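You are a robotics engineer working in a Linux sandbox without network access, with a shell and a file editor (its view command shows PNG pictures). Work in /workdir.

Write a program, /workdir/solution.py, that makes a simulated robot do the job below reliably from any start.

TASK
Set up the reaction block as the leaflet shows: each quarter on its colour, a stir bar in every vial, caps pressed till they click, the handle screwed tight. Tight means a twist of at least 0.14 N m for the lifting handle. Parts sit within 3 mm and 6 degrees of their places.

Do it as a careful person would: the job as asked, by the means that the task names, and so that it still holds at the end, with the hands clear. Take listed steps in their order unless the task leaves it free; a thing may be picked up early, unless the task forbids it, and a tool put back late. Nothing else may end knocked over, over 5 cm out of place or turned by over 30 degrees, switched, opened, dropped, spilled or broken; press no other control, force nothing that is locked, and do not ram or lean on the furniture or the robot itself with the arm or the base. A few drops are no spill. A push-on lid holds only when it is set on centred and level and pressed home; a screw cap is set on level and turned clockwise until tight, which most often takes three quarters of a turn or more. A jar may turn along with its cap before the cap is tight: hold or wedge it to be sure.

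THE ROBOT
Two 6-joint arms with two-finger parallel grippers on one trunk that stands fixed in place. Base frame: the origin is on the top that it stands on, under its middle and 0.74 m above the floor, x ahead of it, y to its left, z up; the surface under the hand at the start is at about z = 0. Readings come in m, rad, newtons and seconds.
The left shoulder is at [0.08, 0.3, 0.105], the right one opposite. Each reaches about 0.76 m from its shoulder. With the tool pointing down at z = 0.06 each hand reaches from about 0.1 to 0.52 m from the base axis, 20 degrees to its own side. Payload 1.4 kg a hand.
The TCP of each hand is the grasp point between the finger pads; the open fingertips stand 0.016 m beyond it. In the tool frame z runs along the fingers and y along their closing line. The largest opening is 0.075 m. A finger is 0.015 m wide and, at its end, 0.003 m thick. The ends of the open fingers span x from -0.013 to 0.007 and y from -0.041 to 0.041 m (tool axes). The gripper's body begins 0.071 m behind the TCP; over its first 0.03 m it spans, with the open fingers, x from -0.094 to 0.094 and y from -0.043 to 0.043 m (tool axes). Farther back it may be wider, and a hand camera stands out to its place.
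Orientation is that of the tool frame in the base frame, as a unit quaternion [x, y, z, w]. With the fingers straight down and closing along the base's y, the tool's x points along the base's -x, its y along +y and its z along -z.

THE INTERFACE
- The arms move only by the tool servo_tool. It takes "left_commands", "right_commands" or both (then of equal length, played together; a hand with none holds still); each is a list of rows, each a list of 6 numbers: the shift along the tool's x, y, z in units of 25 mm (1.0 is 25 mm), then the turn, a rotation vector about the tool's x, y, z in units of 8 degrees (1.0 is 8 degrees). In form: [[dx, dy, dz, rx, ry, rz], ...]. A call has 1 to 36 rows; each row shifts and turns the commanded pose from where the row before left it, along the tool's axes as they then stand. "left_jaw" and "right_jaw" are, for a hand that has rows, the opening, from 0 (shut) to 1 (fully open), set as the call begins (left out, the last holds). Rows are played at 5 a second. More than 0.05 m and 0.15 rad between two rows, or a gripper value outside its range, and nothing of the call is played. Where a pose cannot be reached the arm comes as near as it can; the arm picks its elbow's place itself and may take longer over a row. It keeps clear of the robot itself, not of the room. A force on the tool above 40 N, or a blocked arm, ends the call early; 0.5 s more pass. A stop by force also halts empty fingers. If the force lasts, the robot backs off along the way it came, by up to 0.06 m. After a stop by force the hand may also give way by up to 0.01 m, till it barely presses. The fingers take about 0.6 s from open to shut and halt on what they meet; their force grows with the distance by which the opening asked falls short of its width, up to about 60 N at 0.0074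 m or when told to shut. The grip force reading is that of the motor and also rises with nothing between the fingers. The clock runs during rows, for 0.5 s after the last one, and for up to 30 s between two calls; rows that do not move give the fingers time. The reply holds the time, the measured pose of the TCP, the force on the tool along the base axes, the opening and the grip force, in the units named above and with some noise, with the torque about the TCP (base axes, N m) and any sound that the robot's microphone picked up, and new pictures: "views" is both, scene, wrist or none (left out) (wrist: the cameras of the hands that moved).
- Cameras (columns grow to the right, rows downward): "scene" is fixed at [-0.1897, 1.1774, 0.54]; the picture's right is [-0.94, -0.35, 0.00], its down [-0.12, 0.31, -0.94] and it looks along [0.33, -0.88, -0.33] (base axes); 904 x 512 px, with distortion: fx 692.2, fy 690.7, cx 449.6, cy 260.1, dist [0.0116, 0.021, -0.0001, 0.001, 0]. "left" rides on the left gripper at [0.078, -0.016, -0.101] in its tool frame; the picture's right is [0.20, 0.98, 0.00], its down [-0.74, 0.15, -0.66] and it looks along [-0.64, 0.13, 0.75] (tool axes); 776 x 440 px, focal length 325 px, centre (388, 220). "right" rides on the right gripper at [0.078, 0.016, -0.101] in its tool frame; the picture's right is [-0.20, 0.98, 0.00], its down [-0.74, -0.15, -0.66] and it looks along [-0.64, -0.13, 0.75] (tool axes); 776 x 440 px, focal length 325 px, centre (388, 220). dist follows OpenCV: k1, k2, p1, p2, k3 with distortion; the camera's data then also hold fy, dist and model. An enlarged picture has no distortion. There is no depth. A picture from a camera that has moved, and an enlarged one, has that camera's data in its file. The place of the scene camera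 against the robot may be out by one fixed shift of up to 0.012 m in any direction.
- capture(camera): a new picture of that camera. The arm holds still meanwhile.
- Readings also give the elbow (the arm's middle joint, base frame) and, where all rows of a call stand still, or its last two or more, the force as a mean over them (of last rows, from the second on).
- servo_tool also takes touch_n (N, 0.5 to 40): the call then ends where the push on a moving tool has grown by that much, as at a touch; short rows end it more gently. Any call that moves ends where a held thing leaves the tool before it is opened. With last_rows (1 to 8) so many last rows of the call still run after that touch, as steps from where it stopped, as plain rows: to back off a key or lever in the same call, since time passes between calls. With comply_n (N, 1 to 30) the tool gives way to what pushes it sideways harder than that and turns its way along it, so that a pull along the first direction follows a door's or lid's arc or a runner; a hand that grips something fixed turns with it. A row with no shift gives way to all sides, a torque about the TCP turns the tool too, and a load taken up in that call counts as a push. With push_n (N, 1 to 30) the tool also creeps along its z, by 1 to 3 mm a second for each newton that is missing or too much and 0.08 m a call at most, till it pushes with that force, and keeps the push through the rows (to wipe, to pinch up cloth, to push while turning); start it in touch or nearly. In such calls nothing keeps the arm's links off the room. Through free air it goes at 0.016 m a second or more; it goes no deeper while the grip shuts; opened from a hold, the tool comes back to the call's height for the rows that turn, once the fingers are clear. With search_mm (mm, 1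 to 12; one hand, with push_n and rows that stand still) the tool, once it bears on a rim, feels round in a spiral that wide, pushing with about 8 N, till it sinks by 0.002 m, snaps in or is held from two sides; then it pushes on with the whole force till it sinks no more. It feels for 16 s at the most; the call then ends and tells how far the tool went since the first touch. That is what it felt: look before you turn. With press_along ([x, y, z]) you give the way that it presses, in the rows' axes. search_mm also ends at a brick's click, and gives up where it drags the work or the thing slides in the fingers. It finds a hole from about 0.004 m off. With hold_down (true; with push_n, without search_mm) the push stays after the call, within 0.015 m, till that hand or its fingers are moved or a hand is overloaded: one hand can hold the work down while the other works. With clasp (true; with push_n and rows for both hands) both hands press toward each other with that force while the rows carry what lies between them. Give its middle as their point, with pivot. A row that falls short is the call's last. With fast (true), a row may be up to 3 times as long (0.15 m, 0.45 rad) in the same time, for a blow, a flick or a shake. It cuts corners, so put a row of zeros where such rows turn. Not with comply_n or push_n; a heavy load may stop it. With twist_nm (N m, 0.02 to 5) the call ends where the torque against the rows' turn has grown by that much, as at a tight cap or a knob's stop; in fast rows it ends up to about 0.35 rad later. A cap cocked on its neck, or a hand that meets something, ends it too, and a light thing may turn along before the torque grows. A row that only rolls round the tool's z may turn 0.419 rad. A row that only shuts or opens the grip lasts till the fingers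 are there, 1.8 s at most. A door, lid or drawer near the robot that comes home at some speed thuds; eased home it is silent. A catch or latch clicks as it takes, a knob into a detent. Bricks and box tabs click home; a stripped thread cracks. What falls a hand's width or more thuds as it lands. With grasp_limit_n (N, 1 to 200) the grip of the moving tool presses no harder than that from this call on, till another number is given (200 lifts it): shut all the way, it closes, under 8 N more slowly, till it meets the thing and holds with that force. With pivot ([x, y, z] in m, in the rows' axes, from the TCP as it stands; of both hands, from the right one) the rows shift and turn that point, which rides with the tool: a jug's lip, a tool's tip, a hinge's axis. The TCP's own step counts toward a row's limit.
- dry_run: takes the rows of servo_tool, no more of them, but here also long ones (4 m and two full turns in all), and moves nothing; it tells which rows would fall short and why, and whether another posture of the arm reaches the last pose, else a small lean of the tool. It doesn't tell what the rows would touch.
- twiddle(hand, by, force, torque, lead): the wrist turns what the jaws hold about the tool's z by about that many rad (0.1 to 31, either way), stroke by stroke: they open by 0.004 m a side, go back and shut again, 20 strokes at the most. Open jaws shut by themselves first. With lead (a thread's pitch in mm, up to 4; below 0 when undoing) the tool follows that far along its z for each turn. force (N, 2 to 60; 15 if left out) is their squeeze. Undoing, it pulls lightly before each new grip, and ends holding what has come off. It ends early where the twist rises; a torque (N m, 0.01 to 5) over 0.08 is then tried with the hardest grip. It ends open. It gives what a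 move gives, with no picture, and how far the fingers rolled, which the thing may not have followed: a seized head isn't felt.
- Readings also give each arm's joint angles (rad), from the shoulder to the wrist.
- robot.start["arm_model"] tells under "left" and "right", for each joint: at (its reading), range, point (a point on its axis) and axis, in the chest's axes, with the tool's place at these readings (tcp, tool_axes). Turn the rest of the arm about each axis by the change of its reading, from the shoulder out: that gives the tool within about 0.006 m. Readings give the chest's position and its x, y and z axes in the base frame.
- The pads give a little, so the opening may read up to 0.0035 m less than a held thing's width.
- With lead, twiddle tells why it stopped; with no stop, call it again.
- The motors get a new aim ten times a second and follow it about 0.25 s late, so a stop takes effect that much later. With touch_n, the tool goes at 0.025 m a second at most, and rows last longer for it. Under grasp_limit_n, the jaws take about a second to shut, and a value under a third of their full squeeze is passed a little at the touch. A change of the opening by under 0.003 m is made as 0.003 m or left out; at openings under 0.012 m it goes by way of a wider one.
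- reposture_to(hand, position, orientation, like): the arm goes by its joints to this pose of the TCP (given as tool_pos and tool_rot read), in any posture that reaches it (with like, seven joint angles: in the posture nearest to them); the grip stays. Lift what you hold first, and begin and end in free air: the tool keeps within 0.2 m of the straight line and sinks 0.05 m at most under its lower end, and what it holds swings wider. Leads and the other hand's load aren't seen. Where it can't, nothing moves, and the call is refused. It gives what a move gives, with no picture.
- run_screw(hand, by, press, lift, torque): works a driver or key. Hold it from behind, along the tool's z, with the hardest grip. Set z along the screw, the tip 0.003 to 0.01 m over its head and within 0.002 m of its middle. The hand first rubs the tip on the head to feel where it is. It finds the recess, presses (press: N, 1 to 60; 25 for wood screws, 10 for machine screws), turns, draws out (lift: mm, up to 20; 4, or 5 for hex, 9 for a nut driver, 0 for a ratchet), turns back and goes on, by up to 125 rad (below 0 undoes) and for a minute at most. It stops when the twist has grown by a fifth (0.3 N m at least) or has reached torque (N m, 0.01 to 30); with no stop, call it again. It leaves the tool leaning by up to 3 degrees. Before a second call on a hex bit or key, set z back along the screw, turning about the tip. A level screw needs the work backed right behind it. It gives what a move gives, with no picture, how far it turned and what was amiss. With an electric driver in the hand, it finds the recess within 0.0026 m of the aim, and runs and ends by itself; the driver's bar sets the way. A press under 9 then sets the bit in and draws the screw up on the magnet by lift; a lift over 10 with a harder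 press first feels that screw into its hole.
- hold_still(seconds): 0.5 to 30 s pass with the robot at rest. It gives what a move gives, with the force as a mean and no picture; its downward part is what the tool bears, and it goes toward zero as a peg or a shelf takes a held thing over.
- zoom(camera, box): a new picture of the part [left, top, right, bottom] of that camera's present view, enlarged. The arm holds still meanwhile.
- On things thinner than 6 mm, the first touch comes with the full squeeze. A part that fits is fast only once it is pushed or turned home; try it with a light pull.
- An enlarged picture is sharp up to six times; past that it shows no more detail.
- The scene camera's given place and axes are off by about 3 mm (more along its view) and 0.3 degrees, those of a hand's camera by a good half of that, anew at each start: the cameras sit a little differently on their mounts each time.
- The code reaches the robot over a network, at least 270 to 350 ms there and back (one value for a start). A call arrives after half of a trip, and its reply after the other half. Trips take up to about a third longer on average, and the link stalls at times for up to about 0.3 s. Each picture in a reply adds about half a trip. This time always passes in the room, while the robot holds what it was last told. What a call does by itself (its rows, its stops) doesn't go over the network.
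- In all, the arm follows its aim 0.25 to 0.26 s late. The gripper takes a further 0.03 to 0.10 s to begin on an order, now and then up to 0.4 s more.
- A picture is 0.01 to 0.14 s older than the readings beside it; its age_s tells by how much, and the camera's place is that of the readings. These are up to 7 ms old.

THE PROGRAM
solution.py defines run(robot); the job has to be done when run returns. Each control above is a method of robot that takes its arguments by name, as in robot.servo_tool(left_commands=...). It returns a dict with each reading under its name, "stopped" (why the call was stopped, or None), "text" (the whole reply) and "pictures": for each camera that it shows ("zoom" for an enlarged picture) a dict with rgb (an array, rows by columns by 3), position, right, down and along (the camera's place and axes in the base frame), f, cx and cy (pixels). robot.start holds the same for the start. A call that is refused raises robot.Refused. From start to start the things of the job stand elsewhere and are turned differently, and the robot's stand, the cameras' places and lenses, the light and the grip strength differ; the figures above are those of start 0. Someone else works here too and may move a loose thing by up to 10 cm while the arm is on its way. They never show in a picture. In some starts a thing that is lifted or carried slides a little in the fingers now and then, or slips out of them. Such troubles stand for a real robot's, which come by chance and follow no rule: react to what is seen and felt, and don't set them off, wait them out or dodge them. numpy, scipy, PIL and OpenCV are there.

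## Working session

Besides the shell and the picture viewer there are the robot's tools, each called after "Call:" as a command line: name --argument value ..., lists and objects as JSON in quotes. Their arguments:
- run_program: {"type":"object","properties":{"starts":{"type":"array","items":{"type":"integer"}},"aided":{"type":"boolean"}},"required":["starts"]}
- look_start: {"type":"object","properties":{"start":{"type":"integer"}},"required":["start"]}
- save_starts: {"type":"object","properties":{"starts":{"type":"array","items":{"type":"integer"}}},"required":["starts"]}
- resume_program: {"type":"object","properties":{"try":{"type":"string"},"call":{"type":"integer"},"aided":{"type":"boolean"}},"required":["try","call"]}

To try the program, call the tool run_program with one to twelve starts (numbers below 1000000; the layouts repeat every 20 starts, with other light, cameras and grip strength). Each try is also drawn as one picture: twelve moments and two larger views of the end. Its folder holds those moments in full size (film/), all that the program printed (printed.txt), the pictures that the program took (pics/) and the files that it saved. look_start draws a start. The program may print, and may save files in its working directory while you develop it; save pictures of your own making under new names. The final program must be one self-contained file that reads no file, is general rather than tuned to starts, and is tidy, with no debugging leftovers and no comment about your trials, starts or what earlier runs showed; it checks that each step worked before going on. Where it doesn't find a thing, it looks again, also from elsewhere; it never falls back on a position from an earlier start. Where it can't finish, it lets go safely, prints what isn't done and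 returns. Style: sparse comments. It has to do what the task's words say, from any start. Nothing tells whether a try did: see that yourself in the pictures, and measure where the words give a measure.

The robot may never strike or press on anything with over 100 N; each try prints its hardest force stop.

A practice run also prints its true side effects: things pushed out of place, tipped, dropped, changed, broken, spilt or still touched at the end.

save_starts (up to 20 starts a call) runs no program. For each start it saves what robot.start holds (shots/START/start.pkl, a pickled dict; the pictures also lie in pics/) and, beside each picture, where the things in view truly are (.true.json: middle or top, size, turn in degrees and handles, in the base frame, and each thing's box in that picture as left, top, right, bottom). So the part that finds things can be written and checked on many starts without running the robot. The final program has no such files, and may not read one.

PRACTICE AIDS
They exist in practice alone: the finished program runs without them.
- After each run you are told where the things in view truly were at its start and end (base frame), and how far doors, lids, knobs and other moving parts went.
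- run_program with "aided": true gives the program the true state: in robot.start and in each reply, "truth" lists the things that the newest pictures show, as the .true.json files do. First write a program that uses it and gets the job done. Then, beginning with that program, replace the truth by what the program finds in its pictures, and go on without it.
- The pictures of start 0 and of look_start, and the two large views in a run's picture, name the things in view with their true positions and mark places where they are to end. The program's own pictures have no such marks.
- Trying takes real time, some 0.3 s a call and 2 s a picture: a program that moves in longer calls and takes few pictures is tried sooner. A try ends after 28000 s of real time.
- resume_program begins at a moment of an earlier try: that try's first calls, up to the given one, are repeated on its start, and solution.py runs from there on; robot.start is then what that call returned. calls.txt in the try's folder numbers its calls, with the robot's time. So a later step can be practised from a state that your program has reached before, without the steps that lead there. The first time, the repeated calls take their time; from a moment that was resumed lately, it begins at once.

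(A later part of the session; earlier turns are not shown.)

```bash
cd /workdir; cat src/f_room.py src/h_cell.py
```

```text
def finger_points():
    points = []
    for z in np.array([16, 13, 10, 6, 2, -3, -8, -14, -21, -29, -38, -47, -57, -71]) * 1e-3:
        back, thick = (np.interp(-z, -FINGER[:, 0], FINGER[:, k]) for k in (1, 2))
        points += [grid(np.linspace(back, FINGER_EDGE, 2 + int((FINGER_EDGE - back) / (0.006 - z / 7))), (0, thick), [z])]
    return np.vstack(points)


def barrel(r, centres, R=np.eye(3), n=8):
    return (np.array(centres)[:, None] + r * heading(np.arange(n) * 2 * np.pi / n) @ R.T).reshape(-1, 3)


FINGER_POINTS = finger_points()
BODY_POINTS = np.vstack([grid(np.linspace(-0.094, 0.009, 8), np.linspace(-0.043, 0.043, 7), [-0.071]),
                         grid(np.linspace(-0.094, 0.009, 4), (-0.043, 0.043), [-0.09]),
                         barrel(0.03, [[-0.044, 0, z] for z in (-0.115, -0.14, -0.165, -0.19)])])
CAMERA_POINTS = np.vstack([grid((0.064, 0.079, 0.094), (-0.031, -0.016, 0), (-0.087, -0.102, -0.118)), grid((0.025, 0.045), (-0.02, 0), (-0.095, -0.115))])
WRIST_POINTS = np.vstack([grid((0.013, 0.05, 0.1), (-0.03, 0.03), (0.03, 0.1)), barrel(0.035, [[0, -0.035, 0], [0, 0.035, 0]], about(0, np.pi / 2), 6)])
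FORE_POINTS = barrel(0.032, [[x, 0, 0.06] for x in (0.06, 0.11, 0.16, 0.2)], about(1, np.pi / 2), 6)
FAR = 0.03
FLOOR_GRID = grid(np.arange(-0.02, 0.66, 0.004), np.arange(-0.6, 0.68, 0.004), [0])
HIGH_POSTURE = [-0.2, 1.45, 1.3, 0]


def hand_points(arm, gap):
    finger = FINGER_POINTS + np.asarray(gap)[..., None, None] * EY / 2
    rest = np.vstack([BODY_POINTS, CAMERA_POINTS * [1, arm.side, 1]])
    return np.concatenate([finger, finger * [1, -1, 1], np.broadcast_to(rest, finger.shape[:-2] + rest.shape)], -2)


@functools.lru_cache(None)
def skin(shape):
    P = np.vstack([e[0] for eye in heading(np.arange(3.0)) for e in shape.edges(eye)])
    return P[np.unique(np.round(P / 0.005), axis=0, return_index=True)[1]]


def load_of(arm):
    return put(arm.held.local, skin(arm.held.shape)) if arm.held else None


class Room:
    """Everything known to stand about, and the ways between."""

    def __init__(self):
        self.parts, self.ground = [], 0.105
        self.fixtures = [Part(Post(0.06, 0.08), pose()), Part(Post(0.045, 0.6), pose())]
        self.fixtures += [Part(Post(0.05, 0.15), pose([0.06, y, 0])) for y in (-0.3, 0.3)]

    def obstacles(self, skip=()):
        return [p for p in self.parts + self.fixtures if p not in skip and not p.holder]

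    def distance(self, P, skip=(), floor=None):
        """How far each set of points (..., n, 3) keeps from everything, counted up to FAR."""
        sets = P.reshape((-1,) + P.shape[-2:])
        low, high = sets.min(1), sets.max(1)
        out = np.minimum(low[:, 2] - (self.ground if floor is None else floor), FAR)
        for part in self.obstacles(skip):
            middle, reach = put(part.T, part.shape.middle), part.shape.bound + FAR
            rows = np.flatnonzero((norm(np.clip(middle, low, high) - middle) < reach) & (out > -0.004))
            if len(rows):
                D = sets[rows] - middle
                i, j = np.nonzero(np.einsum("ijk,ijk->ij", D, D) < reach ** 2)
                np.minimum.at(out, rows[i], part.shape.distance(D[i, j] @ part.T[:3, :3] + part.shape.middle))
        return out.reshape(P.shape[:-2])

    def clearance(self, arm, q, gap, load=None, skip=(), floor=None):
        upper, fore, wrist, tool = links(arm.base, q)
        hand = hand_points(arm, gap) if load is None else np.vstack([hand_points(arm, gap), load])
        motor_upper, _, _, motor_tool = links(arm.base, q - arm.params[:6])
        some = put(motor_tool, hand)
        own = np.min([tube(put(inv(motor_upper), some), 0, 0.055, 0, UPPER), tube(some - arm.base, 0, 0.065, 0, 0.165), tube(some, 0, 0.065, 0, 0.6)], (0, -1))
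        points = np.concatenate([put(tool, hand), put(wrist, WRIST_POINTS), put(fore, FORE_POINTS)], -2)
        return np.minimum(np.maximum(own, 0.3 * own + 0.0045), self.distance(points, skip, floor))

    def dimness(self, eyes, targets, skip=()):
        """A cost for looking at the targets from a low angle, or past other things."""
        way = unit(eyes - targets)
        rays = np.reshape(targets, (-1, 1, 3)) + way[:, None] * np.arange(0.015, 0.11, 0.008)[:, None]
        return 0.7 * (1 - way[:, 2] ** 2) + 1.3 * ramp(self.distance(rays, skip, -1), 0.012, -0.003)

    def stoop(self, arm, q, gap):
        """How low the hand comes, and how deep its outer parts dip among the low things on the table."""
        tool = forward(arm.base, q)
        P = put(tool, hand_points(arm, gap))
        return P[..., 2].min(-1), (ramp(radius(P - tool[..., None, :3, 3]), 0.03, 0.07) * ramp(P[..., 2], 0.03, 0.012)).max(-1)

    def free_spots(self, parts):
        """Level places on the table or a board, clear of everything, some for one arm and some for the other."""
        size, (bare, height) = max(parts[0].shape.outer + 0.004, 0.024), self.level
        P = (FLOOR_GRID + height[:, None] * EZ)[(bare > size) & (abs(FLOOR_GRID[:, 1]) < 0.5) & (FLOOR_GRID[:, 0] > 0.1)]
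        body = barrel(size, [EZ * 0.02, EZ * 0.05])
        clear = self.distance(P[:, None] + np.vstack([body, EZ * 0.02]), parts if len(parts) == 1 else (), -1)
        P, clear = P[clear > 0.012], clear[clear > 0.012]
        reach = np.array([abs(radius(P - arm.base) - 0.3) for arm in self.arms])
        out = []
        for worry in [reach.max(0), reach[0], reach[1]] * 2 + [reach.max(0)] * 2:
            crowded = sum(ramp(radius(P - p), 0.09, 0.04) for p in out)
            if len(P):
                out.append(P[(np.maximum(worry, 0.03) - 3 * clear + crowded).argmin()])
        return np.reshape(out, (-1, 3))

    def surplus(self, arm, corners, gap, load):
        """A path through the corners, and by how much it is clearer than it needs to be."""
        path = np.vstack([np.linspace(a, b, 2 + int(abs(b - a).max() / 0.02)) for a, b in zip(corners, corners[1:])])
        clear = self.clearance(arm, path, gap, load)
        run = np.r_[0, np.cumsum(norm(np.diff(forward(arm.base, path)[:, :3, 3], axis=0)))]
        wanted = np.minimum(0.02, np.minimum(min(clear[0], 0.005) + 0.1 * run, min(clear[-1], 0.005) + 0.1 * (run[-1] - run)))
        return (clear - wanted).min(), path

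    def escape(self, arm, q, gap, load):
        """A place a little way off in the open, which the hand reaches from q in a straight move."""
        tool = forward(arm.base, q)
        ways = grid(np.arange(12) * 30 * DEG, np.array([5, 30, 60]) * DEG)
        ways = np.vstack([heading(ways[:, 0]) * np.cos(ways[:, 1:]) + EZ * np.sin(ways[:, 1:]), EZ, -tool[:3, 2]]) * 0.07
        J = (forward(arm.base, q + 1e-4 * np.eye(6)[:3])[:, :3, 3] - tool[:3, 3]) / 1e-4
        ends = np.vstack([inverse(arm.base, shifted(np.tile(tool, (len(ways), 1, 1)), ways)),
                          q + np.c_[ways @ np.linalg.inv(J), 0 * ways]])
        ends = ends[(arm.leeway(ends) > min(arm.leeway(q), 0) - 1e-6) & (abs(ends - q).max(1) < 0.8)]
        if not len(ends):
            return q
        share = np.linspace(0.12, 1, 8)
        clear = self.clearance(arm, q + (ends - q)[:, None] * share[:, None], gap, load)
        height = forward(arm.base, ends)[:, 2, 3]
        return ends[((clear - 0.01 * share).min(1) + 0.1 * clear.mean(1) + 0.03 * height).argmax()]

    def route(self, arm, goal, gap, start=None):
        """A path to the goal: straight in joint space or, if need be, with the shoulder raised on the way."""
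        start, best = arm.angles if start is None else start, (-np.inf, None)
        load = load_of(arm)
        least = min(arm.leeway(start), arm.leeway(goal), 0) - 1e-6
        for cramped in (False, True):
            ends = [self.escape(arm, q, gap, load) if cramped else q for q in (start, goal)]
            raised = [[q - [q[0] * swing, lift, 0, 0, 0, 0] for swing, lift in ((0, 0), (0, 0.12), (0, 0.25), (0, 0.45), (0.3, 0.25))]
                      + [np.r_[0.7 * q[0], HIGH_POSTURE, q[5]]] for q in ends]
            ways = [[raised[0][i], raised[1][j]] for i, j in sorted(itertools.product(range(6), repeat=2), key=sum)]
            for way in ways + [[raised[0][i], raised[0][5], raised[1][5], raised[1][i]] for i in (1, 2, 4)]:
                corners = [start, ends[0], *way, ends[1], goal]
                if arm.leeway(np.array(corners)).min() >= least:
                    best = max(best, self.surplus(arm, corners, gap, load), key=lambda b: b[0])
                    if best[0] > -0.001:
                        return best[1]
        return best[1] if best[0] > -0.008 else None


# Places from which each hand looks over the table: radius, azimuth, height, tilt, roll.
SURVEY = [(0.3, -3, 0.19, 12, 0), (0.3, -45, 0.2, 14, 0), (0.17, -42, 0.18, 7, 0), (0.2, 0, 0.175, 4, 90), (0.16, 0, 0.175, 5, 0),
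          (0.2, 25, 0.175, 4, -90), (0.3, 35, 0.19, 12, 0), (0.17, 50, 0.18, 7, 0)]
PARK = (0.2, 40, 0.21, 18, 0)


def stance(arm, r, azimuth, z, tilt, roll):
    p = arm.base + r * heading(np.array(arm.side * azimuth * DEG)) + z * EZ
    return inverse(arm.base, aimed(arm.base, p, tilt * DEG, arm.side * roll * DEG))


class Cell(Room):
    """The robot in its room: moving, looking, and learning its own errors."""

    def __init__(self, robot):
        super().__init__()
        self.robot, self.stirrer, self.level, self.views, self.steps, self.clicks = robot, None, None, [], {}, 0
        self.arms = [Arm(self, "left"), Arm(self, "right")]

    def call(self, name, **arguments):
        try:
            reply = getattr(self.robot, name)(**arguments)
        except self.robot.Refused as refusal:
            raise Trouble(f"the robot refused: {refusal}")
        self.clicks += any(word in str(reply.get("heard")) for word in ("snap", "click"))
        if reply.get("heard"): log('HEARD', reply["heard"])
        if "left_tool_pos" in reply:
            for arm in self.arms:
                arm.read(reply)
        return reply

    def way(self, arm, goal, jaw):
        gap = max(arm.gap, jaw or 0)
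        if arm.leeway(goal) < -0.05 or self.clearance(arm, goal, gap, load_of(arm)) < -0.004:
            raise Trouble("a place is out of reach")
        for other in self.arms:
            if other is not arm and self.stirrer and abs(other.angles - stance(other, *PARK))[0] > 0.3:
                self.park(other)
        path = self.route(arm, goal, gap)
        if path is None:
            raise Trouble("no clear way")
        return path

    def move(self, arm, path, jaw=None):
        arm.follow(path, jaw=jaw)
        if norm(arm.tool[:3, 3] - forward(arm.base, path[-1])[:3, 3]) > 0.02:
            raise Trouble("the arm fell short")

    def withdraw(self, arm):
        """Takes the hand a little way into the open."""
        arm.follow(self.escape(arm, arm.angles, arm.gap, load_of(arm)), 0.015, free=False)

    def travel(self, arm, goal, jaw=None):
        self.move(arm, self.way(arm, goal, jaw), jaw)

    def park(self, arm):
        path = self.route(arm, stance(arm, *PARK), arm.gap)
        if path is None:
            raise Trouble("no clear way back")
        self.move(arm, path)

    def approach(self, arm, T, target, jaw=None):
        """Goes toward T, up to the last place at a safe distance that has the target in sight. Tells if there is one."""
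        path = self.way(arm, inverse(arm.base, T), jaw)
        tools = forward(arm.base, path)
        Q = put(inv(tools @ arm.lens), target[None])[:, 0]
        seen = (abs(Q[:, 0]) < 0.9 * Q[:, 2]) & (Q[:, 1] > -0.55 * Q[:, 2]) & (Q[:, 1] < 0.15 * Q[:, 2])
        if jaw:
            x, y, z = np.linspace(arm.mount[:3, 3], put(inv(tools), target[None])[:, 0], 40).T
            seen &= ~((x < FINGER_EDGE + 0.006) & (abs(abs(y) - jaw / 2 - 0.004) < 0.012) & (z < 0.022)).any(1)
        stops = np.flatnonzero(seen & (norm(tools[:, :3, 3] - T[:3, 3]) > 0.05) & (Q[:, 2] < 0.36))
        if len(stops):
            self.move(arm, path[:stops[-1] + 1], jaw)
        return len(stops) > 0

    def look(self, arm, points=None):
        """A picture from the hand, enlarged round the points if they are given."""
        if points is not None:
            f, cx, cy = arm.optics
            Q = put(inv(arm.tool @ arm.lens), points)
            uv, size = Q[:, :2] / np.maximum(Q[:, 2:], 0.01) * f + [cx, cy], 2 * np.array([cx, cy])
            low, high = np.clip(uv.min(0), 0, size), np.clip(uv.max(0), 0, size)
            span = size * max(((high - low) / size).max(), 0.2)
            if span[0] < 0.9 * size[0]:
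                corner = np.clip((low + high - span) / 2, 0, size - span)
                box = [int(x) for x in np.r_[corner, corner + span]]
                return View(self.call("zoom", camera=arm.name, box=box)["pictures"]["zoom"], arm)
        return View(self.call("capture", camera=arm.name)["pictures"][arm.name], arm)

    def viewpoints(self, arm, target, distances, margin, floor=None, ahead=25 * DEG):
        """Joint angles at which the hand's camera has the target well in sight, and the camera's places."""
        ways = grid(np.arange(0, 56, 5) * DEG, np.array([-105, -80, -40, 0, 40, 80, 105]) * DEG, np.array([-18, 0, 18]) * DEG, distances)
        tools = aimed(arm.base, target, *ways.T[:3])
        sight = arm.mount[:3, 3] + ways[:, 3:] * [-np.sin(ahead), 0.1 * arm.side, np.cos(ahead)]
        tools = shifted(tools, -np.einsum("nij,nj->ni", tools[:, :3, :3], sight))
        q, eyes = inverse(arm.base, tools), (tools @ arm.mount)[:, :3, 3]
        keep = (arm.leeway(q) > 0.02) & (unit(eyes - target)[:, 2] > 0.42)
        for gap in (0, OPEN):
            keep[keep] = self.clearance(arm, q[keep], gap, load_of(arm), floor=floor) >= margin
        return q[keep], eyes[keep]

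    def look_down(self, arm, target, size, skip=()):
        """A picture of the target from as nearly straight above as the hand gets."""
        q, eyes = map(np.vstack, zip(*(self.viewpoints(arm, target, (0.19, 0.22, 0.26), 0.015, ahead=a * DEG) for a in (14, 21))))
        if not len(q):
            raise Trouble("no place to look from")
        self.travel(arm, q[(3 * radius(unit(eyes - target)) + self.dimness(eyes, target + 0.04 * EZ, skip) + 0.08 * norm(q - arm.angles)).argmin()])
        return self.look(arm, target + barrel(size, [0 * EZ, 0.06 * EZ]))

    def survey(self, aside):
        self.views = []
        for arm in self.arms:
            for r, azimuth, *rest in SURVEY:
                with contextlib.suppress(Trouble):
                    self.travel(arm, stance(arm, r, azimuth + aside, *rest), OPEN)
                    self.views.append(self.look(arm))

    def find_stirrer(self):
        for aside in (0, 14, -14):
            self.survey(aside)
            found = np.array([dots[0] for dots in map(find_dots, self.views) if dots])
            if len(found):
                break
        else:
            raise Trouble("the stirrer was not found")
        T = found[norm(found[:, None, :3, 3] - found[:, :3, 3]).sum(1).argmin()]
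        self.stirrer = Part(Stirrer(), T, doubts(1e-7, 1e-7))
        self.parts.append(self.stirrer)

    def sight_holder(self, arm, sightings):
        """Measures the hand's camera against the holder from several postures. Tells whether these agree."""
        stirrer, tried, count = self.stirrer, [], 0
        while count < 5 and len(tried) < 10:
            middle = put(stirrer.T, EZ * FLOOR)
            q, eyes = self.viewpoints(arm, middle, (0.22, 0.26, 0.3), 0.025, 0.1 if count else 0.135)
            if not len(q):
                break
            novelty = norm((q[:, None] - np.reshape(tried, (-1, 6))) * [1, 2, 2, 1, 1, 0.5]).min(1, initial=9)
            steep = unit(eyes - middle)[:, 2]
            tried.append(q[(novelty + steep if count else np.minimum(novelty, 0.5) + steep - abs(q[:, 4:]).sum(1)).argmax()])
            if self.route(arm, tried[-1], OPEN) is None:
                continue
            self.travel(arm, tried[-1])
            for points in [middle + barrel(0.075, [0 * EZ])][:count] + [None]:
                view = self.look(arm, points)
                if measure_camera(view, stirrer):
                    sightings.append(sighting(view, stirrer))
                    count += 1
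                    misfit = calibrate(self.arms, stirrer, sightings)
                    log('cal', arm.name, stirrer.match, stirrer.points, misfit.max())
                    if misfit.max() > 9 and count > 1:
                        return False
                    break
        return count >= 3

    def learn_arms(self):
        for _ in range(4):
            sightings = []
            if all(self.sight_holder(arm, sightings) for arm in self.arms):
                break
            for arm in self.arms:
                arm.params = MODEL_USUAL.copy()
            if sightings:
                arm, joints, seen, _ = sightings[-1]
                T = arm.true_pose(joints) @ arm.lens @ inv(seen)
                self.stirrer.T = pose(put(T, FLOOR * EZ) * [1, 1, 0], about(2, yaw_of(T)))
        else:
            raise Trouble("the holder could not be measured")
        for view in self.views:
            view.update()
```

```bash
cd /workdir; cat src/i_plan.py
```

```text
HOVER, RELAY = 0.04, 2.0
PAD = np.array([[FINGER_EDGE, -0.01], [FINGER_EDGE, 0.016], [-0.005, 0.016], [-0.027, -0.01]])
PAD = np.vstack([np.linspace(a, b, 40) for a, b in zip(PAD, PAD[1:])])


class Grip:
    """The tool's pose in a part's frame. Early is how far above its seat the part has to be let go."""

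    def __init__(self, point, closing, tilt, pad, width, slack, cost, early=0.0, straight_up=False):
        R = about(2, closing - np.pi / 2) @ about(1, -tilt) @ np.diag([-1.0, 1, -1])
        self.T = pose(point - R @ [pad[0], 0, pad[1]], R)
        self.width, self.opening, self.early = width, width + 2 * slack, early
        self.cost = cost + 0.3 * min(abs(tilt / (30 * DEG)), 2.3) ** 2
        self.back = EZ if straight_up else -R[:, 2]

    def moved_to(self, T, R=np.eye(3)):
        grip = copy.copy(self)
        grip.T, grip.back = T, R @ self.back
        return grip


def all_round(point, axes, width, reach=0.008):
    """Grips from every side that close along the y of these axes."""
    grip = Grip(0 * EZ, np.pi / 2, 0, (0.001, reach), width, 0.0075, 1.2)
    return [grip.moved_to(pose(point, R) @ grip.T, R) for R in axes @ about(1, np.arange(0, 360, 15) * DEG)]


def round_grip(low, tilt, width, slack, cost=0.0, early=0.0):
    """Across the part's axis, with the pads reaching down to the height low."""
    pad = 0.001 + 0.005 * np.clip(tilt / (25 * DEG), -1, 1), 0.016 - 0.01 * ramp(abs(tilt), 30 * DEG, 70 * DEG)
    return Grip(EZ * low, np.pi / 2, tilt, pad, width, slack, cost, early)


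def wall_grip(way, flip, tilt, inner, outer, top, depth, slack, cost=0.0, early=0.0):
    """From above, with one finger in a round hole and the other outside its wall."""
    R = about(2, tilt)[:2, :2]
    across, down = (PAD @ R.T).T
    across = across[down > down.max() - depth]
    inner = np.sqrt(inner ** 2 - np.ptp(across) ** 2 / 4)
    pad = np.array([(across.min() + across.max()) / 2, down.max() - depth]) @ R
    return Grip(heading(np.array(way)) * (inner + outer) / 2 + EZ * top, way + flip * np.pi, tilt, pad, outer - inner, slack, cost, early, True)


@functools.lru_cache(None)
def grips(shape, tumbled=False):
    tilts = lambda low, high: np.arange(low, high + 1, 7.5) * DEG
    across = lambda z, *sizes: all_round(z * EZ, np.eye(3), *sizes) * tumbled
    if isinstance(shape, Ring):
        return [wall_grip(0.0, flip, t, shape.inner, shape.outer, shape.height, 0.015, 0.008, early=0.007) for flip in (0, 1) for t in tilts(0, 45)]
    if isinstance(shape, Quarter):
        walls = [wall_grip(way * DEG, flip, t, shape.bore, 0.024, shape.height, depth, 0.005, ramp(t, 15 * DEG, 0), early)
                 for way, depth, early in ((0, 0.0115, 0.002), (135, 0.015, 0), (-135, 0.015, 0)) for flip in (0, 1) for t in tilts(0, 45)]
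        flats = [all_round([0.0001, side * 0.006, 0.017], about(2, (side * 45 + flip) * DEG), 0.057, 0.007) for side in (-1, 1) for flip in (-90, 90)]
        faces = [all_round([x, y, 0.017], about(0, flip * DEG), 0.0336) for x, y in ((-0.018, 0), (0.006, 0.024), (0.006, -0.024)) for flip in (-90, 90)]
        return walls + sum(flats + faces, []) * tumbled
    if isinstance(shape, Handle):
        return [round_grip(0.055, t, 0.028, 0.0075) for t in tilts(-30, 90)] + across(0.065, 0.028)
    if isinstance(shape, Probe):
        return [round_grip(0.077, t, 0.013, 0.008) for t in tilts(-30, 90)] + across(0.087, 0.013, 0.012)
    if isinstance(shape, Vial):
        standing = [round_grip(low, t, 0.0272, 0.007, cost, max(0.0, 0.035 - low))
                    for low, cost in ((0.044, 0.15), (0.035, 0), (0.024, 0.8)) for t in tilts(-45, 60)]
        return standing + [Grip(EZ * z, np.pi / 2, t, (0.001, reach), 0.0272, 0.007, cost)
                           for z, reach, cost in ((0.043, 0.0065, -0.5), (0.039, 0.011, 0.3), (0.014, 0.008, 1.0))
                           for t in np.r_[tilts(52.5, 135), -tilts(45, 135)]]
    if isinstance(shape, Cap):
        return [round_grip(low, t, 0.0338, 0.006, cost + 0.4 * (t / (20 * DEG) - 0.5) ** 2)
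                for low, cost in ((0.0025, 0), (0.005, 1.0)) for t in tilts(-52.5, 60)] + across(0.006, 0.0338, 0.012)
    return [Grip(-0.0045 * EZ, closing, t, (0.001 + 0.004 * np.clip(t / (25 * DEG), -1, 1), 0.016), width, 0.005, cost)
            for closing, width, cost in ((np.pi / 2, 0.018, 0), (0, 0.0072, 0.8)) for t in tilts(-37.5, 45)]


def alike(shape, T):
    """All poses in which the part looks the same as at T."""
    if not shape.symmetric:
        return T @ spins(180 if isinstance(shape, Bar) else 360)
    if abs(T[2, 2]) > 0.5:
        return T @ spins(10)
    side = unit(np.cross(T[:3, 2], EZ))
    rolls = np.array([-30, -20, -10, 0, 10, 20, 30]) * DEG
    return pose(T[:3, 3], np.c_[np.cross(side, T[:3, 2]), side, T[:3, 2]]) @ pose(R=about(2, np.r_[rolls, rolls + np.pi]))


def underside(shape, T):
    """How low the fingers may go beside the part. A stir bar may lie on a small block."""
    low = put(T, skin(shape))[:, 2].min()
    return low - (0.008 if low > 0.009 else 0.003) * isinstance(shape, Bar)


class Station:
    """Where a part is taken or left: poses that are all as good, and how far it must rise to be free of the place.
    A part that is let go aslant settles at the station after."""

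    def __init__(self, shape, poses, rise=0.03, final=False, skip=(), after=None):
        self.poses, self.rise, self.final, self.skip, self.after = poses, rise, final, skip, after or self
        self.floor = 0.0 if final or underside(shape, poses[0]) > 0.03 else underside(shape, poses[0])


def source(part):
    if part.astray():
        station = part.tried.station()
        return Station(part.shape, alike(part.shape, part.T), station.rise - (part.T - part.tried.T)[2, 3].clip(0, 0.008), False, station.skip)
    return Station(part.shape, alike(part.shape, part.T), 0.036)


def rate(room, arm, part, station, options):
    """For each grip, the cost of its best use at the station, and the part's pose for that."""
    G, back = np.array([g.T for g in options]), np.array([g.back for g in options])
    opening, width, early = np.array([(g.opening, g.width, g.early * station.final) for g in options]).T
    tools = shifted(station.poses[:, None] @ G, early[:, None] * EZ)
    back = back @ np.swapaxes(station.poses[:, :3, :3], 1, 2)
    up = np.broadcast_to((station.rise - early)[:, None] * EZ, back.shape)
    q = np.array([inverse(arm.base, shifted(tools, d)) for d in (0, back * HOVER / 2, back * HOVER, up / 2, up)])
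    free = arm.leeway(q).min(0)
    tips = tools[..., 2, 3] - abs(tools[..., 2, 1]) * (opening / 2 + 0.003) + (tools[..., 2, [0, 2]] @ PAD[::13].T).min(-1)
    cost = ramp(free, 0.25, 0) ** 2 + 0.25 * abs(q[0, ..., 4]) + 0.1 * abs(q[0, ..., 5]) + 0.3 * ramp(q[2, ..., 2], 1.2, 0.75)
    cost += arm.wariness(tools)
    cost[(free < 0) | (tips < station.floor + 0.0003) | (tools[..., 2, 2] > -0.25)] = np.inf
    cost[cost > np.sort(cost, 0)[min(13, len(cost) - 1)]] = np.inf
    clear = np.where(np.isfinite(cost), FAR, 0)
    for rows, gaps in (([0], opening), ([1, 2], opening), ([3, 4], width)):
        i, k = np.nonzero(clear > 0.001)
        if len(i):
            here = room.clearance(arm, q[rows][:, i, k], gaps[k], skip=(part, *station.skip), floor=station.floor - 0.012)
            clear[i, k] = np.minimum(clear[i, k], here.min(0))
    cost += np.where(clear > 0.001, 2 * ramp(clear, 0.012, 0) ** 2, np.inf)
    i, k = np.nonzero(np.isfinite(cost))
    if len(i) and not station.final:
        low, dip = room.stoop(arm, q[0, i, k], opening[k])
        cost[i, k] += np.where(low > station.floor, 1.5 * dip, np.inf)
    elif len(i):
        eyes = (forward(arm.base, q[4, i, k]) @ arm.mount)[:, :3, 3]
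        cost[i, k] += room.dimness(eyes, station.poses[i, :3, 3] + station.rise * EZ, (part, *station.skip))
    return cost.min(0), station.poses[cost.argmin(0)]


class Move:
    """One arm takes the part with one grip, at the pose seen as source, and leaves it at the station."""

    def __init__(self, cost, arm, grip, source, station):
        self.cost, self.arm, self.grip, self.source, self.station = cost, arm, grip, source, station


def laid(shape, tilt, spin):
    """The part lying on the ground with its middle over the origin."""
    R = about(1, tilt * DEG) @ about(2, spin * DEG)
    return pose(-(R @ shape.middle) * [1, 1, 0] - (skin(shape) @ R[2]).min() * EZ, R)


def tipped(shape, place, tilt, spin, settled):
    start, end = laid(shape, tilt, spin), laid(shape, settled, spin)
    edge = skin(shape)[put(start, skin(shape))[:, 2].argmin()]
    after = Station(shape, alike(shape, place @ shifted(end, put(start - end, edge) * EX)))
    return Station(shape, alike(shape, place @ start), after=after if settled != tilt else None)


def rests(shape, spots, tilt):
    """Stations at which a part can be left on the way: upright, or else tipped by up to that tilt."""
    if tilt:
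        ways = shape.tips + [(t, spin, t) for t, spin in shape.lies if t > 45]
        return [tipped(shape, pose(p) @ S, *way) for p in spots[:2] for S in spins(45) for way in ways if way[0] <= tilt]
    if shape.symmetric:
        poses = [] if isinstance(shape, Probe) else pose(spots)
    else:
        turns = spins(30, 180) @ pose(EZ * Bar.thick) if isinstance(shape, Bar) else spins(20)
        poses = [pose(p) @ S for p in spots[:8 if isinstance(shape, Bar) else 3] for S in turns]
    return [Station(shape, alike(shape, T)) for T in poses]


def plan(room, parts, goal):
    """The first move of the cheapest way to bring one of the parts to the goal, if need be by putting it down between."""
    shape, tumbled = parts[0].shape, any(p.T[2, 2] < 0.8 for p in parts)
    options = grips(shape, tumbled)
    own = np.tile([g.cost for g in options], 2)

    def costs(part, station):
        cost, poses = zip(*(rate(room, arm, part, station, options) for arm in room.arms))
        return np.concatenate(cost), np.concatenate(poses)

    takes = []
    for part in parts:
        cost, poses = costs(part, source(part))
        takes.append((part, cost + own, poses))
    onward = [(costs(None, goal)[0], goal)]

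    def best():
        total, part, k, poses, station = min((((cost + rest).min(), part, (cost + rest).argmin(), poses, station)
                                              for part, cost, poses in takes for rest, station in onward), key=lambda c: c[0])
        return part, Move(total, room.arms[k // len(options)], options[k % len(options)], poses[k], station)

    for tilt, enough in ((0, RELAY + 1), (180 if tumbled else 20, 3 * RELAY + 1)):
        if best()[1].cost < enough:
            break
        stops = rests(shape, room.free_spots(parts), tilt)
        rated = {s: costs(parts[0] if len(parts) == 1 else None, s)[0] for s in {*stops, *(s.after for s in stops)}}
        for _ in range(2):
            rest = own + np.min([cost for cost, _ in onward], 0)
            onward += [(rated[s] + RELAY + (rated[s.after] + rest).min(), s) for s in stops]
    return best()


def quadrant(colour):
    return pose(R=about(2, QUADRANT[colour] + np.pi / 4)) @ pose([PITCH_CIRCLE, 0, FLOOR])


class Seat:
    """Where a part belongs on the one below it, and how far above that the two first meet."""

    def __init__(self, shape, below, T, entry):
        self.shape, self.below, self.local, self.entry, self.part = shape, below, T, entry, None

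    @property
    def T(self):
        return self.below.part.T @ self.local

    def confine(self):
        """Keeps its part upright and within the play that it has there."""
        off = inv(self.T) @ self.part.T
        shift = off[:3, 3] * [1, 1, 0]
        spin = 0 if self.shape.symmetric else np.clip(yaw_of(off), -1.5 * DEG, 1.5 * DEG)
        self.part.T = self.T @ pose(shift * self.shape.play / max(norm(shift), self.shape.play), about(2, spin))
        self.part.doubt = doubts(0.6 * self.shape.play, 0.3 * DEG, 0.7 * DEG, 0.0003)

    def station(self):
        poses = self.T @ spins(10) if isinstance(self.shape, Bar) else alike(self.shape, self.T)
        return Station(self.shape, poses, max(self.entry, 0.034 * isinstance(self.shape, Quarter)) + 0.006, True,
                       [self.below.part] * isinstance(self.below.shape, Vial))


def leaflet_steps(stirrer):
    holder = Seat(stirrer.shape, None, None, 0)
    holder.part, vial, bar, cap, foot = stirrer, Vial(), Bar(), Cap(), Quarter.height - Quarter.depth
    quarters = [Seat(Quarter(colour), holder, quadrant(colour), RIM - FLOOR) for colour in QUADRANT]
    vials = [Seat(vial, below, pose(foot * EZ), Quarter.depth) for below in quarters]
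    return {"insulating ring": [Seat(Ring(), holder, pose(PLATE * EZ), RIM - PLATE)],
            "quarters": quarters,
            "lifting handle": [Seat(Handle(), holder, pose(POST * EZ), STUD - POST)],
            "vials": vials,
            "stir bars": [Seat(bar, below, pose((Vial.height + 0.0085) * EZ), 0.0) for below in vials],
            "caps": [Seat(cap, below, pose((Vial.height - 0.0078) * EZ), 0.0078) for below in vials],
            "temperature probe": [Seat(Probe(), quarters[3], pose([*Quarter.socket, foot]), Quarter.depth)]}


def hardest(room, seats):
    """The seat that would be hardest to get at once the others are taken."""
    def cost(seat):
        room.fixtures, fixtures = room.fixtures + [Part(s.shape, s.T) for s in seats if s is not seat], room.fixtures
        options, station = grips(seat.shape), seat.station()
        costs = [(rate(room, arm, None, station, options)[0] + [g.cost for g in options]).min() for arm in room.arms]
        room.fixtures = fixtures
        return min(costs[0] + RELAY * (side < 0), costs[1] + RELAY * (side > 0))

    side = sum(p.T[1, 3] for p in room.parts if type(p.shape) is type(seats[0].shape) and not p.seat)
    return seats[0] if len(seats) == 1 else max(seats, key=cost)
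```

```bash
cd /workdir; cat src/b_shapes.py src/c_view.py; cat dev/own3.py
```

```text
def radius(P):
    return np.hypot(P[..., 0], P[..., 1])


def tube(P, inner, outer, low, high):
    r = radius(P)
    d = np.maximum(r - outer, np.maximum(low - P[..., 2], P[..., 2] - high))
    return np.maximum(d, inner - r) if inner else d


def block(P, low, high):
    return np.maximum(np.subtract(low, P), P - high).max(-1)


def circle(r, z, n, face, paint, centre=(0, 0), start=0.0, span=2 * np.pi):
    """An edge: points, tangents, the way (outward, upward) in which its face lies, and that face's paint."""
    a = start + (np.arange(n) + 0.5) * span / n
    return heading(a) * r + [*centre, z], heading(a + np.pi / 2), heading(a) * face[0] + EZ * face[1], paint


def line(a, b, n, face, paint):
    a, b = np.array(a, float), np.array(b, float)
    return a + (b - a) * np.linspace(0.08, 0.92, n)[:, None], np.tile(unit(b - a), (n, 1)), np.tile(face, (n, 1)), paint


def flanks(eye, r, low, high, n, paint):
    a, half = np.arctan2(eye[1], eye[0]), np.arccos(min(1.0, r / max(radius(eye), 1e-6)))
    return [line(d * r + low * EZ, d * r + high * EZ, n, -d, paint) for d in heading(np.array([a - half, a + half]))]


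INWARD, OUTWARD, UPWARD, DOWNWARD = (-1, 0), (1, 0), (0, 1), (0, -1)
QUADRANT = {"yellow": 0, "green": np.pi / 2, "blue": np.pi, "red": -np.pi / 2}
PLATE, FLOOR, RIM, POST, STUD = 0.066, 0.072, 0.084, 0.106, 0.118
PITCH_CIRCLE = 0.037


def spots(r, z, n):
    return circle(r, z, n, INWARD, None)[0]


class Shape:
    """Lean, spin and rise say how far a resting part may be off its guess, and sway how far it may turn in the fingers.
    Drop is the height of its painted body, fall that from which it may be left to slide into its seat, and play its room there.
    Lead is how far it goes into the seat at first. Lies are the tilts and spins at which it can lie once it has fallen,
    and tips those at which it may be let go on the table, each with the tilt at which it then settles."""
    opaque, symmetric, paint, lean, spin, rise, sway, count = True, True, "steel", 4 * DEG, 1e-4, 0.0035, 1.2 * DEG, 1
    outer, height, drop, fall, play, squeeze, least = 0.0, 0.0, 0.0, 0.0, 0.001, 25, 0.85
    lead, bias, lies, tips = 0.008, 0.0, [(90, 0)], []

    def __init__(self, paint=None):
        self.paint = paint or self.paint
        self.middle = EZ * self.height / 2
        self.bound = np.hypot(self.outer, self.height / 2)

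    def stencil(self):
        """Points of the top face, and points just beside it."""
        return spots(self.outer * 0.6, self.height - 0.002, 8), spots(self.outer + 0.005, self.height - 0.002, 12)

    def hides(self, P):
        return self.distance(P) < -0.0002


class Leaflet(Shape):
    """A board that leans back along x, with the origin in the middle of its foot."""
    outer, height = 0.33, 0.28

    def distance(self, P):
        return np.maximum(block(P, (0, -0.215, -0.1), (0.2, 0.215, self.height)), 0.48 * P[..., 2] - 0.877 * P[..., 0])


class Stirrer(Shape):
    outer, height, symmetric = 0.15, STUD, False

    def edges(self, eye):
        dots = [circle(0.013, FLOOR, 28, INWARD, c, 0.036 * heading(a + np.pi / 4)[:2]) for c, a in QUADRANT.items()]
        return dots + [circle(0.062, RIM - 0.002, 40, OUTWARD, "steel"), circle(0.066, RIM - 0.0003, 40, INWARD, "steel"),
                       circle(0.008, POST - 0.001, 12, INWARD, "steel"), circle(0.002, STUD, 8, INWARD, "steel"),
                       *flanks(eye, 0.008, FLOOR + 0.012, POST, 6, "steel")]

    def distance(self, P):
        rim = np.maximum(tube(P, 0.062, 0.066, PLATE, RIM), (P[..., 2] - RIM + 0.064 - radius(P)) * 0.707)
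        ribs = np.maximum(tube(P, 0, 0.062, PLATE, FLOOR + 0.008), np.minimum(abs(P[..., 0]), abs(P[..., 1])) - 0.0015)
        return np.minimum.reduce([block(P, (-0.125, -0.08, -0.1), (0.081, 0.08, 0.056)), tube(P, 0, 0.077, 0.05, PLATE),
                                  tube(P, 0, 0.066, 0.05, FLOOR), rim, ribs, tube(P, 0, 0.008, FLOOR, POST), tube(P, 0, 0.003, POST, STUD)])


class Ring(Shape):
    inner, outer, height, paint = 0.0666, 0.075, 0.028, "white"
    drop, fall, sway, squeeze, lies = height, 0.012, 5 * DEG, 50, [(12, 0), (24, 0)]

    def stencil(self):
        return spots(0.071, self.height, 24), np.vstack([spots(0.059, self.height, 16), spots(0.083, self.height, 16)])

    def edges(self, eye):
        return [circle(self.outer, 0.0275, 48, INWARD, "white"), circle(self.outer, 0.001, 48, UPWARD, "white"),
                circle(self.inner, 0.026, 48, OUTWARD, "white"), circle(self.inner, 0.0017, 48, UPWARD, "white"),
                *flanks(eye, self.outer, 0, self.height, 4, "white")]

    def distance(self, P):
        return np.maximum(tube(P, self.inner, self.outer, 0, self.height), (P[..., 2] - 0.026 + self.inner - radius(P)) * 0.707)


class Quarter(Shape):
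    """Its origin lies under the vial hole, its x points away from the holder's axis."""
    outer, height, symmetric = 0.044, 0.034, False
    arc, flat, nose, bore, depth = 0.0609, 0.0019, 0.0095, 0.0142, 0.029
    socket, drop, lean, spin = np.array([0.0061, -0.0298]), height, 6 * DEG, 8 * DEG
    fall, sway, squeeze, lead, bias, lies = 0.005, 5 * DEG, 45, 0.011, 0.001, [(90, 135), (90, -135), (180, 0), (90, 0)]
    tips = [(32, 135, 0), (32, -135, 0), (32, 0, 0), (112, 135, 90), (112, -135, 90)]

    def stencil(self):
        P = grid(np.arange(-0.036, 0.037, 0.006), np.arange(-0.051, 0.052, 0.006), [self.height])
        d = self.outline(P)
        return P[(d < -0.002) & (radius(P) > self.bore + 0.002)][::2], P[(d > 0.002) & (d < 0.007)][::2]

    def outline(self, P):
        Q = P + EX * PITCH_CIRCLE
        return np.maximum.reduce([radius(Q) - self.arc, self.nose - Q[..., 0], self.flat - (Q[..., 0] - abs(Q[..., 1])) * 0.7071])

    def corners(self):
        far, near = np.sqrt(self.arc ** 2 - self.flat ** 2), self.nose * np.sqrt(2) - self.flat
        P = np.array([[near, self.flat, 0], [far, self.flat, 0], [self.flat, far, 0], [self.flat, near, 0]])
        return P @ about(2, np.pi / 4) - EX * PITCH_CIRCLE

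    def edges(self, eye):
        C, top, half, paint = self.corners() + EZ * 0.0003, EZ * 0.0333, np.pi / 4 - np.arcsin(self.flat / self.arc), self.paint
        out = [circle(self.arc, z, 14, face, paint, (-PITCH_CIRCLE, 0), -half, 2 * half) for z, face in ((0.0003, UPWARD), (0.0336, INWARD))]
        out += [circle(self.bore, 0.0325, 24, OUTWARD, paint)]
        for i, j, n in ((0, 1, 10), (2, 3, 10), (3, 0, 3)):
            out += [line(C[i], C[j], n, EZ, paint), line(C[i] + top, C[j] + top, n, np.cross(EZ, unit(C[j] - C[i])), paint)]
        out += [line(c, c + top, 5, -unit(c), paint) for c in C]
        if paint == "red":
            out += [circle(0.0025, 0.0325, 10, OUTWARD, paint, self.socket)]
        return out

    def distance(self, P):
        body = np.maximum.reduce([self.outline(P), -P[..., 2], P[..., 2] - 0.0336])
        r = np.minimum(radius(P) - self.bore, radius(P[..., :2] - self.socket) - 0.0025 if self.paint == "red" else 1)
        hole = np.minimum(r, (r + 0.0325 - P[..., 2]) * 0.707)
        return np.maximum(body, -np.maximum(hole, self.height - self.depth - P[..., 2]))


class Handle(Shape):
    outer, height, shaft, neck, paint = 0.014, 0.074, 0.007, 0.0566, "black"
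    drop, play, squeeze, lies = height - neck, 0.0002, 35, [(83.5, 0), (180, 0)]

    def edges(self, eye):
        return [circle(0.0118, self.height, 20, INWARD, "black"), circle(0.0134, self.neck, 24, UPWARD, "black"),
                circle(self.shaft, 0, 20, UPWARD, "shiny"), circle(self.shaft, 0.0135, 20, UPWARD, "shiny"),
                *flanks(eye, 0.0137, self.neck, 0.071, 5, "black"), *flanks(eye, self.shaft, 0, self.neck, 14, "shiny")]

    def distance(self, P):
        return np.minimum(tube(P, 0, self.shaft, 0, 0.07), tube(P, 0, 0.0134, self.neck, self.height))


class Probe(Shape):
    outer, height, rod, neck, paint = 0.0065, 0.1, 0.002, 0.0768, "orange"
    drop, fall, lies = height - neck, 0.012, [(87, 0)]

    def edges(self, eye):
        return [circle(self.outer, 0.098, 16, INWARD, "orange"), circle(self.outer, self.neck, 16, UPWARD, "orange"),
                *flanks(eye, self.outer, self.neck, self.height, 8, "orange"), *flanks(eye, self.rod, 0, self.neck, 18, "steel")]

    def distance(self, P):
        return np.minimum(tube(P, 0, self.rod, 0, self.height), tube(P, 0, self.outer, self.neck, 0.098))


class Vial(Shape):
    outer, height, label, opaque, paint = 0.0137, 0.0617, (0.0378, 0.0478), False, "label"
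    count, lean, fall = 4, 1.5 * DEG, 0.017

    def edges(self, eye):
        return [circle(0.0139, self.label[0], 28, UPWARD, "band"), circle(0.0139, self.label[1], 28, DOWNWARD, "band"),
                circle(self.outer, self.height, 24, INWARD, "shiny"), circle(0.0126, 0.001, 20, INWARD, "shiny"),
                *flanks(eye, 0.0139, *self.label, 4, "band"), *flanks(eye, self.outer, 0, self.height, 12, "shiny")]

    def distance(self, P):
        return tube(P, 0, self.outer, 0, self.height)

    def hides(self, P):
        return tube(P, 0.0121, 0.0136, self.label[0] + 0.002, self.label[1] - 0.0003) < 0


class Cap(Shape):
    outer, height, paint = 0.0169, 0.012, "orange"
    count, lean, drop, play, squeeze = 4, 8 * DEG, height, 0.0005, 35
    lies, tips = [(15, 0), (90, 0), (180, 0)], [(15, 0, 0), (45, 0, 0)]

    def edges(self, eye):
        """An edge is a fold where the faces on both its sides are in sight, and part of the outline elsewhere."""
        out, chamfer = flanks(eye, self.outer, 0, self.height, 3, "rim"), (0.75, 0.66)
        for r, z, faces, fold in ((self.outer, 0.0002, (DOWNWARD, OUTWARD), "fold"), (self.outer, 0.0073, (OUTWARD, OUTWARD), "fine"),
                                  (0.01695, 0.01085, (OUTWARD, chamfer), "fold"), (0.01595, self.height, (chamfer, UPWARD), "fine")):
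            P, along, _, _ = circle(r, z, 32, INWARD, None)
            seen = sum((circle(r, z, 32, face, None)[2] * unit(eye - P)).sum(1) > 0.03 for face in faces)
            out += [(P[i], along[i], unit(self.middle - P[i]), paint) for i, paint in ((seen == 1, "rim"), (seen == 2, fold)) if i.any()]
        return out

    def distance(self, P):
        return np.maximum(tube(P, 0, self.outer, 0, self.height), (radius(P) - self.outer + P[..., 2] - 0.01085) * 0.707)


class Bar(Shape):
    """A short rod along y, with the origin in its middle."""
    outer, thick, symmetric, paint = 0.009, 0.0037, False, "label"
    count, lean, spin, rise, drop, squeeze, least = 4, 2 * DEG, 10 * DEG, 0.0012, 0.002, 12, 1.3

    def stencil(self):
        return grid([0], np.linspace(-0.006, 0.006, 4), [0.001]), spots(1, 0, 12) * [0.008, 0.0135, 0]

    def edges(self, eye):
        R = about(0, -np.pi / 2)
        rod = [circle(0.0025, -self.outer, 10, UPWARD, "label"), circle(0.0025, self.outer, 10, DOWNWARD, "label"),
               *flanks(eye @ R, self.thick, -0.0065, 0.0065, 8, "label")]
        return [(P @ R.T, along @ R.T, face @ R.T, paint) for P, along, face, paint in rod]

    def distance(self, P):
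        return tube(P[..., [2, 0, 1]], 0, self.thick, -self.outer, self.outer)


class Post(Shape):
    def __init__(self, outer, height):
        self.outer, self.height = outer, height
        super().__init__()

    def distance(self, P):
        return tube(P, 0, self.outer, 0, self.height)


class Saddle(Shape):
    """The small block across which a stir bar is laid out. Its place is known only roughly, so it is avoided but bars nothing."""
    outer, height = 0.009, 0.016

    def distance(self, P):
        return np.maximum(block(P, (-0.0075, -0.004, 0), (0.0075, 0.004, self.height)), 0.0015)


def doubts(shift, lean, spin=None, rise=None):
    return np.diag(np.array([shift, shift, rise or shift, lean, lean, spin or lean]) ** 2)


def moved_doubt(doubt, axes, offset):
    """A doubt given along these axes, as it is in the room's axes at a point that far off."""
    A = np.kron(np.eye(2), axes)
    A[:3, 3:] = np.cross(axes.T, offset).T
    return A @ doubt @ A.T


class Part:
    """A thing with its pose: in the room, or in the frame of the tool that holds it."""

    def __init__(self, shape, T, doubt=None):
        self.shape, self.holder, self.local, self.seat, self.tried = shape, None, T, None, None
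        self.doubt, self.expected = self.resting_doubt(rise=Shape.rise) if doubt is None else doubt, None

    def resting_doubt(self, shift=0.004, lean=None, rise=None):
        lean, spin = (lean or self.shape.lean, self.shape.spin) if self.T[2, 2] > 0.5 else (3 * DEG, 8 * DEG)
        return moved_doubt(doubts(shift, lean, spin, rise or self.shape.rise), np.eye(3), self.T[:3, 3] - self.middle)

    @property
    def T(self):
        return self.holder.tool @ self.local if self.holder else self.local

    @T.setter
    def T(self, T):
        self.local = inv(self.holder.tool) @ T if self.holder else T

    @property
    def middle(self):
        return put(self.T, self.shape.middle)

    def pose_in(self, view):
        return view.tool @ self.local if self.holder is view.arm else self.T

    def nudge(self, x):
        self.T = nudged(self.T, x)

    def strayed(self):
        """How far the part is from the pose round which its doubt is centred."""
        if self.expected is None:
            return np.zeros(6)
        return change(self.holder.tool @ self.expected if self.holder else self.expected, self.T)

    def astray(self):
        """Whether it was let go over a seat and is still there, though not seated."""
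        return bool(self.tried) and radius((self.T - self.tried.T)[:3, 3]) < 0.02 and self.T[2, 3] > self.tried.T[2, 3] - 0.01

    def hand_to(self, arm):
        T, self.holder = self.T, arm
        self.T = T
        self.expected = self.local if arm else None


FINGER = np.array([[0.016, -0.005, 0.0035], [-0.010, -0.027, 0.0086], [-0.032, -0.046, 0.016],
                   [-0.046, -0.060, 0.023], [-0.057, -0.094, 0.027], [-0.072, -0.094, 0.027]])
FINGER_EDGE = 0.007


def finger_slices(gap):
    """Corners of both fingers, level by level, in the tool frame: (2, levels, 4, 3)."""
    return np.array([[[[x, side * (gap / 2 + t), z] for x in (FINGER_EDGE, back) for t in (0, thick)]
                      for z, back, thick in FINGER] for side in (-1, 1)])


class View:
    def __init__(self, picture, arm):
        self.arm, self.joints, self.gap = arm, arm.joints(), arm.gap
        self.f, self.centre = picture["f"], np.array([picture["cx"], picture["cy"]]) - 0.5
        self.size = np.array(picture["rgb"].shape[1::-1])
        balanced = picture["rgb"][..., :3].astype(np.float32) * arm.balance
        self.smooth = np.clip(cv2.GaussianBlur(balanced, (0, 0), 0.7) + 0.5, 0, 255).astype(np.uint8)
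        self.update()
        self.free = self.unmasked()

    def update(self):
        self.expected = self.arm.true_pose(self.joints) @ self.arm.lens
        self.place(self.expected)

    def strayed(self):
        return change(self.expected, self.cam)

    def place(self, cam):
        self.cam, self.eye, self.back, self.tool = cam, cam[:3, 3], inv(cam), cam @ inv(self.arm.lens)

    def nudge(self, x):
        self.place(nudged(self.cam, x))

    def pixel(self, P):
        Q = put(self.back, P)
        return self.centre + self.f * Q[..., :2] / np.maximum(Q[..., 2:], 0.005)

    def ray(self, uv):
        d = (np.asarray(uv, float) - self.centre) / self.f
        return unit(np.concatenate([d, np.ones(d.shape[:-1] + (1,))], -1) @ self.cam[:3, :3].T)

    def at_height(self, uv, z):
        d = self.ray(uv)
        return self.eye + d * (z - self.eye[2]) / np.minimum(d[..., 2:], -0.02)

    def inside(self, uv, border=2):
        return ((uv > border) & (uv < self.size - 1 - border)).all(-1)

    def cover(self, bodies):
        """The pixels that these convex bodies take up."""
        mask = np.zeros(self.smooth.shape[:2], np.uint8)
        for P in bodies:
            P = P[put(self.back, P)[:, 2] > 0.005]
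            if len(P):
                cv2.fillConvexPoly(mask, cv2.convexHull(np.round(np.clip(self.pixel(P), -9000, 9000)).astype(np.int32)), 1)
        k = 2 * int(self.f * 0.006) + 1
        return cv2.dilate(mask, np.ones((k, k), np.uint8)) > 0

    def unmasked(self):
        body = grid((-0.09, 0.009), (-0.045, 0.045), (-0.07, -0.088))
        fingers = [f[k:k + 2].reshape(-1, 3) for f in finger_slices(self.gap) for k in range(len(f) - 1)]
        return ~self.cover(put(self.tool, P) for P in fingers + [body])

    def pick(self, image, uv):
        i = np.clip(uv + 0.5, 0, self.size - 1).astype(int)
        return image[i[..., 1], i[..., 0]]

    def open_at(self, uv):
        return self.inside(uv) & self.pick(self.free, uv)

    def sample(self, uv, image=None):
        image = self.smooth if image is None else image
        flat = np.clip(uv.reshape(-1, 2), 0, self.size - 1.001)
        i = flat.astype(int)
        a, b = (flat - i).T.reshape((2, -1) + (1,) * (image.ndim - 2))
        x, y = i.T
        out = (image[y, x] * (1 - a) + image[y, x + 1] * a) * (1 - b) + (image[y + 1, x] * (1 - a) + image[y + 1, x + 1] * a) * b
        return out.reshape(uv.shape[:-1] + image.shape[2:])


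from state import *
import glob,re
np.set_printoptions(precision=1,suppress=True,linewidth=220)
out=[]
for d in sorted(glob.glob('../runs/01[5-9]_*')+glob.glob('../runs/02*_*')):
    txt=open(d+'/log.txt').read()
    ns=[(int(a),b) for a,b in re.findall(r"\[(\d+) .*would meet (the robot's body|the other arm|[a-z ]*)",txt)]
    if not ns: continue
    L=light(d);c=state(sorted(glob.glob(d+'/state/*.pkl'))[0])
    for n,what in ns:
        r=L[n];arm=c.arms['right_commands' in r[2]]
        for a in c.arms:a.read(r[3])
        upper,_,_,tool=links(arm.base,arm.q);H=hand_points(arm,arm.gap);P=put(tool,H)
        ds=[tube(put(inv(upper),P),0,.055,0,UPPER),tube(P-arm.base,0,.065,0,.165),tube(P,0,.065,0,.6)]
        print(d[8:],n,what[4:9],arm.name[0],'q',np.degrees(arm.q),'tcp',tool[:3,3]*1e3,'gap %.0f'%(arm.gap*1e3),'own',np.array([x.min()*1e3 for x in ds]),'at',H[np.min(ds,0).argmin()]*1e3)
        out.append((d,n,what,arm.name,arm.q,arm.gap,c.arms[arm.name=='left'].q))
pickle.dump(out,open('own3.pkl','wb'))
```

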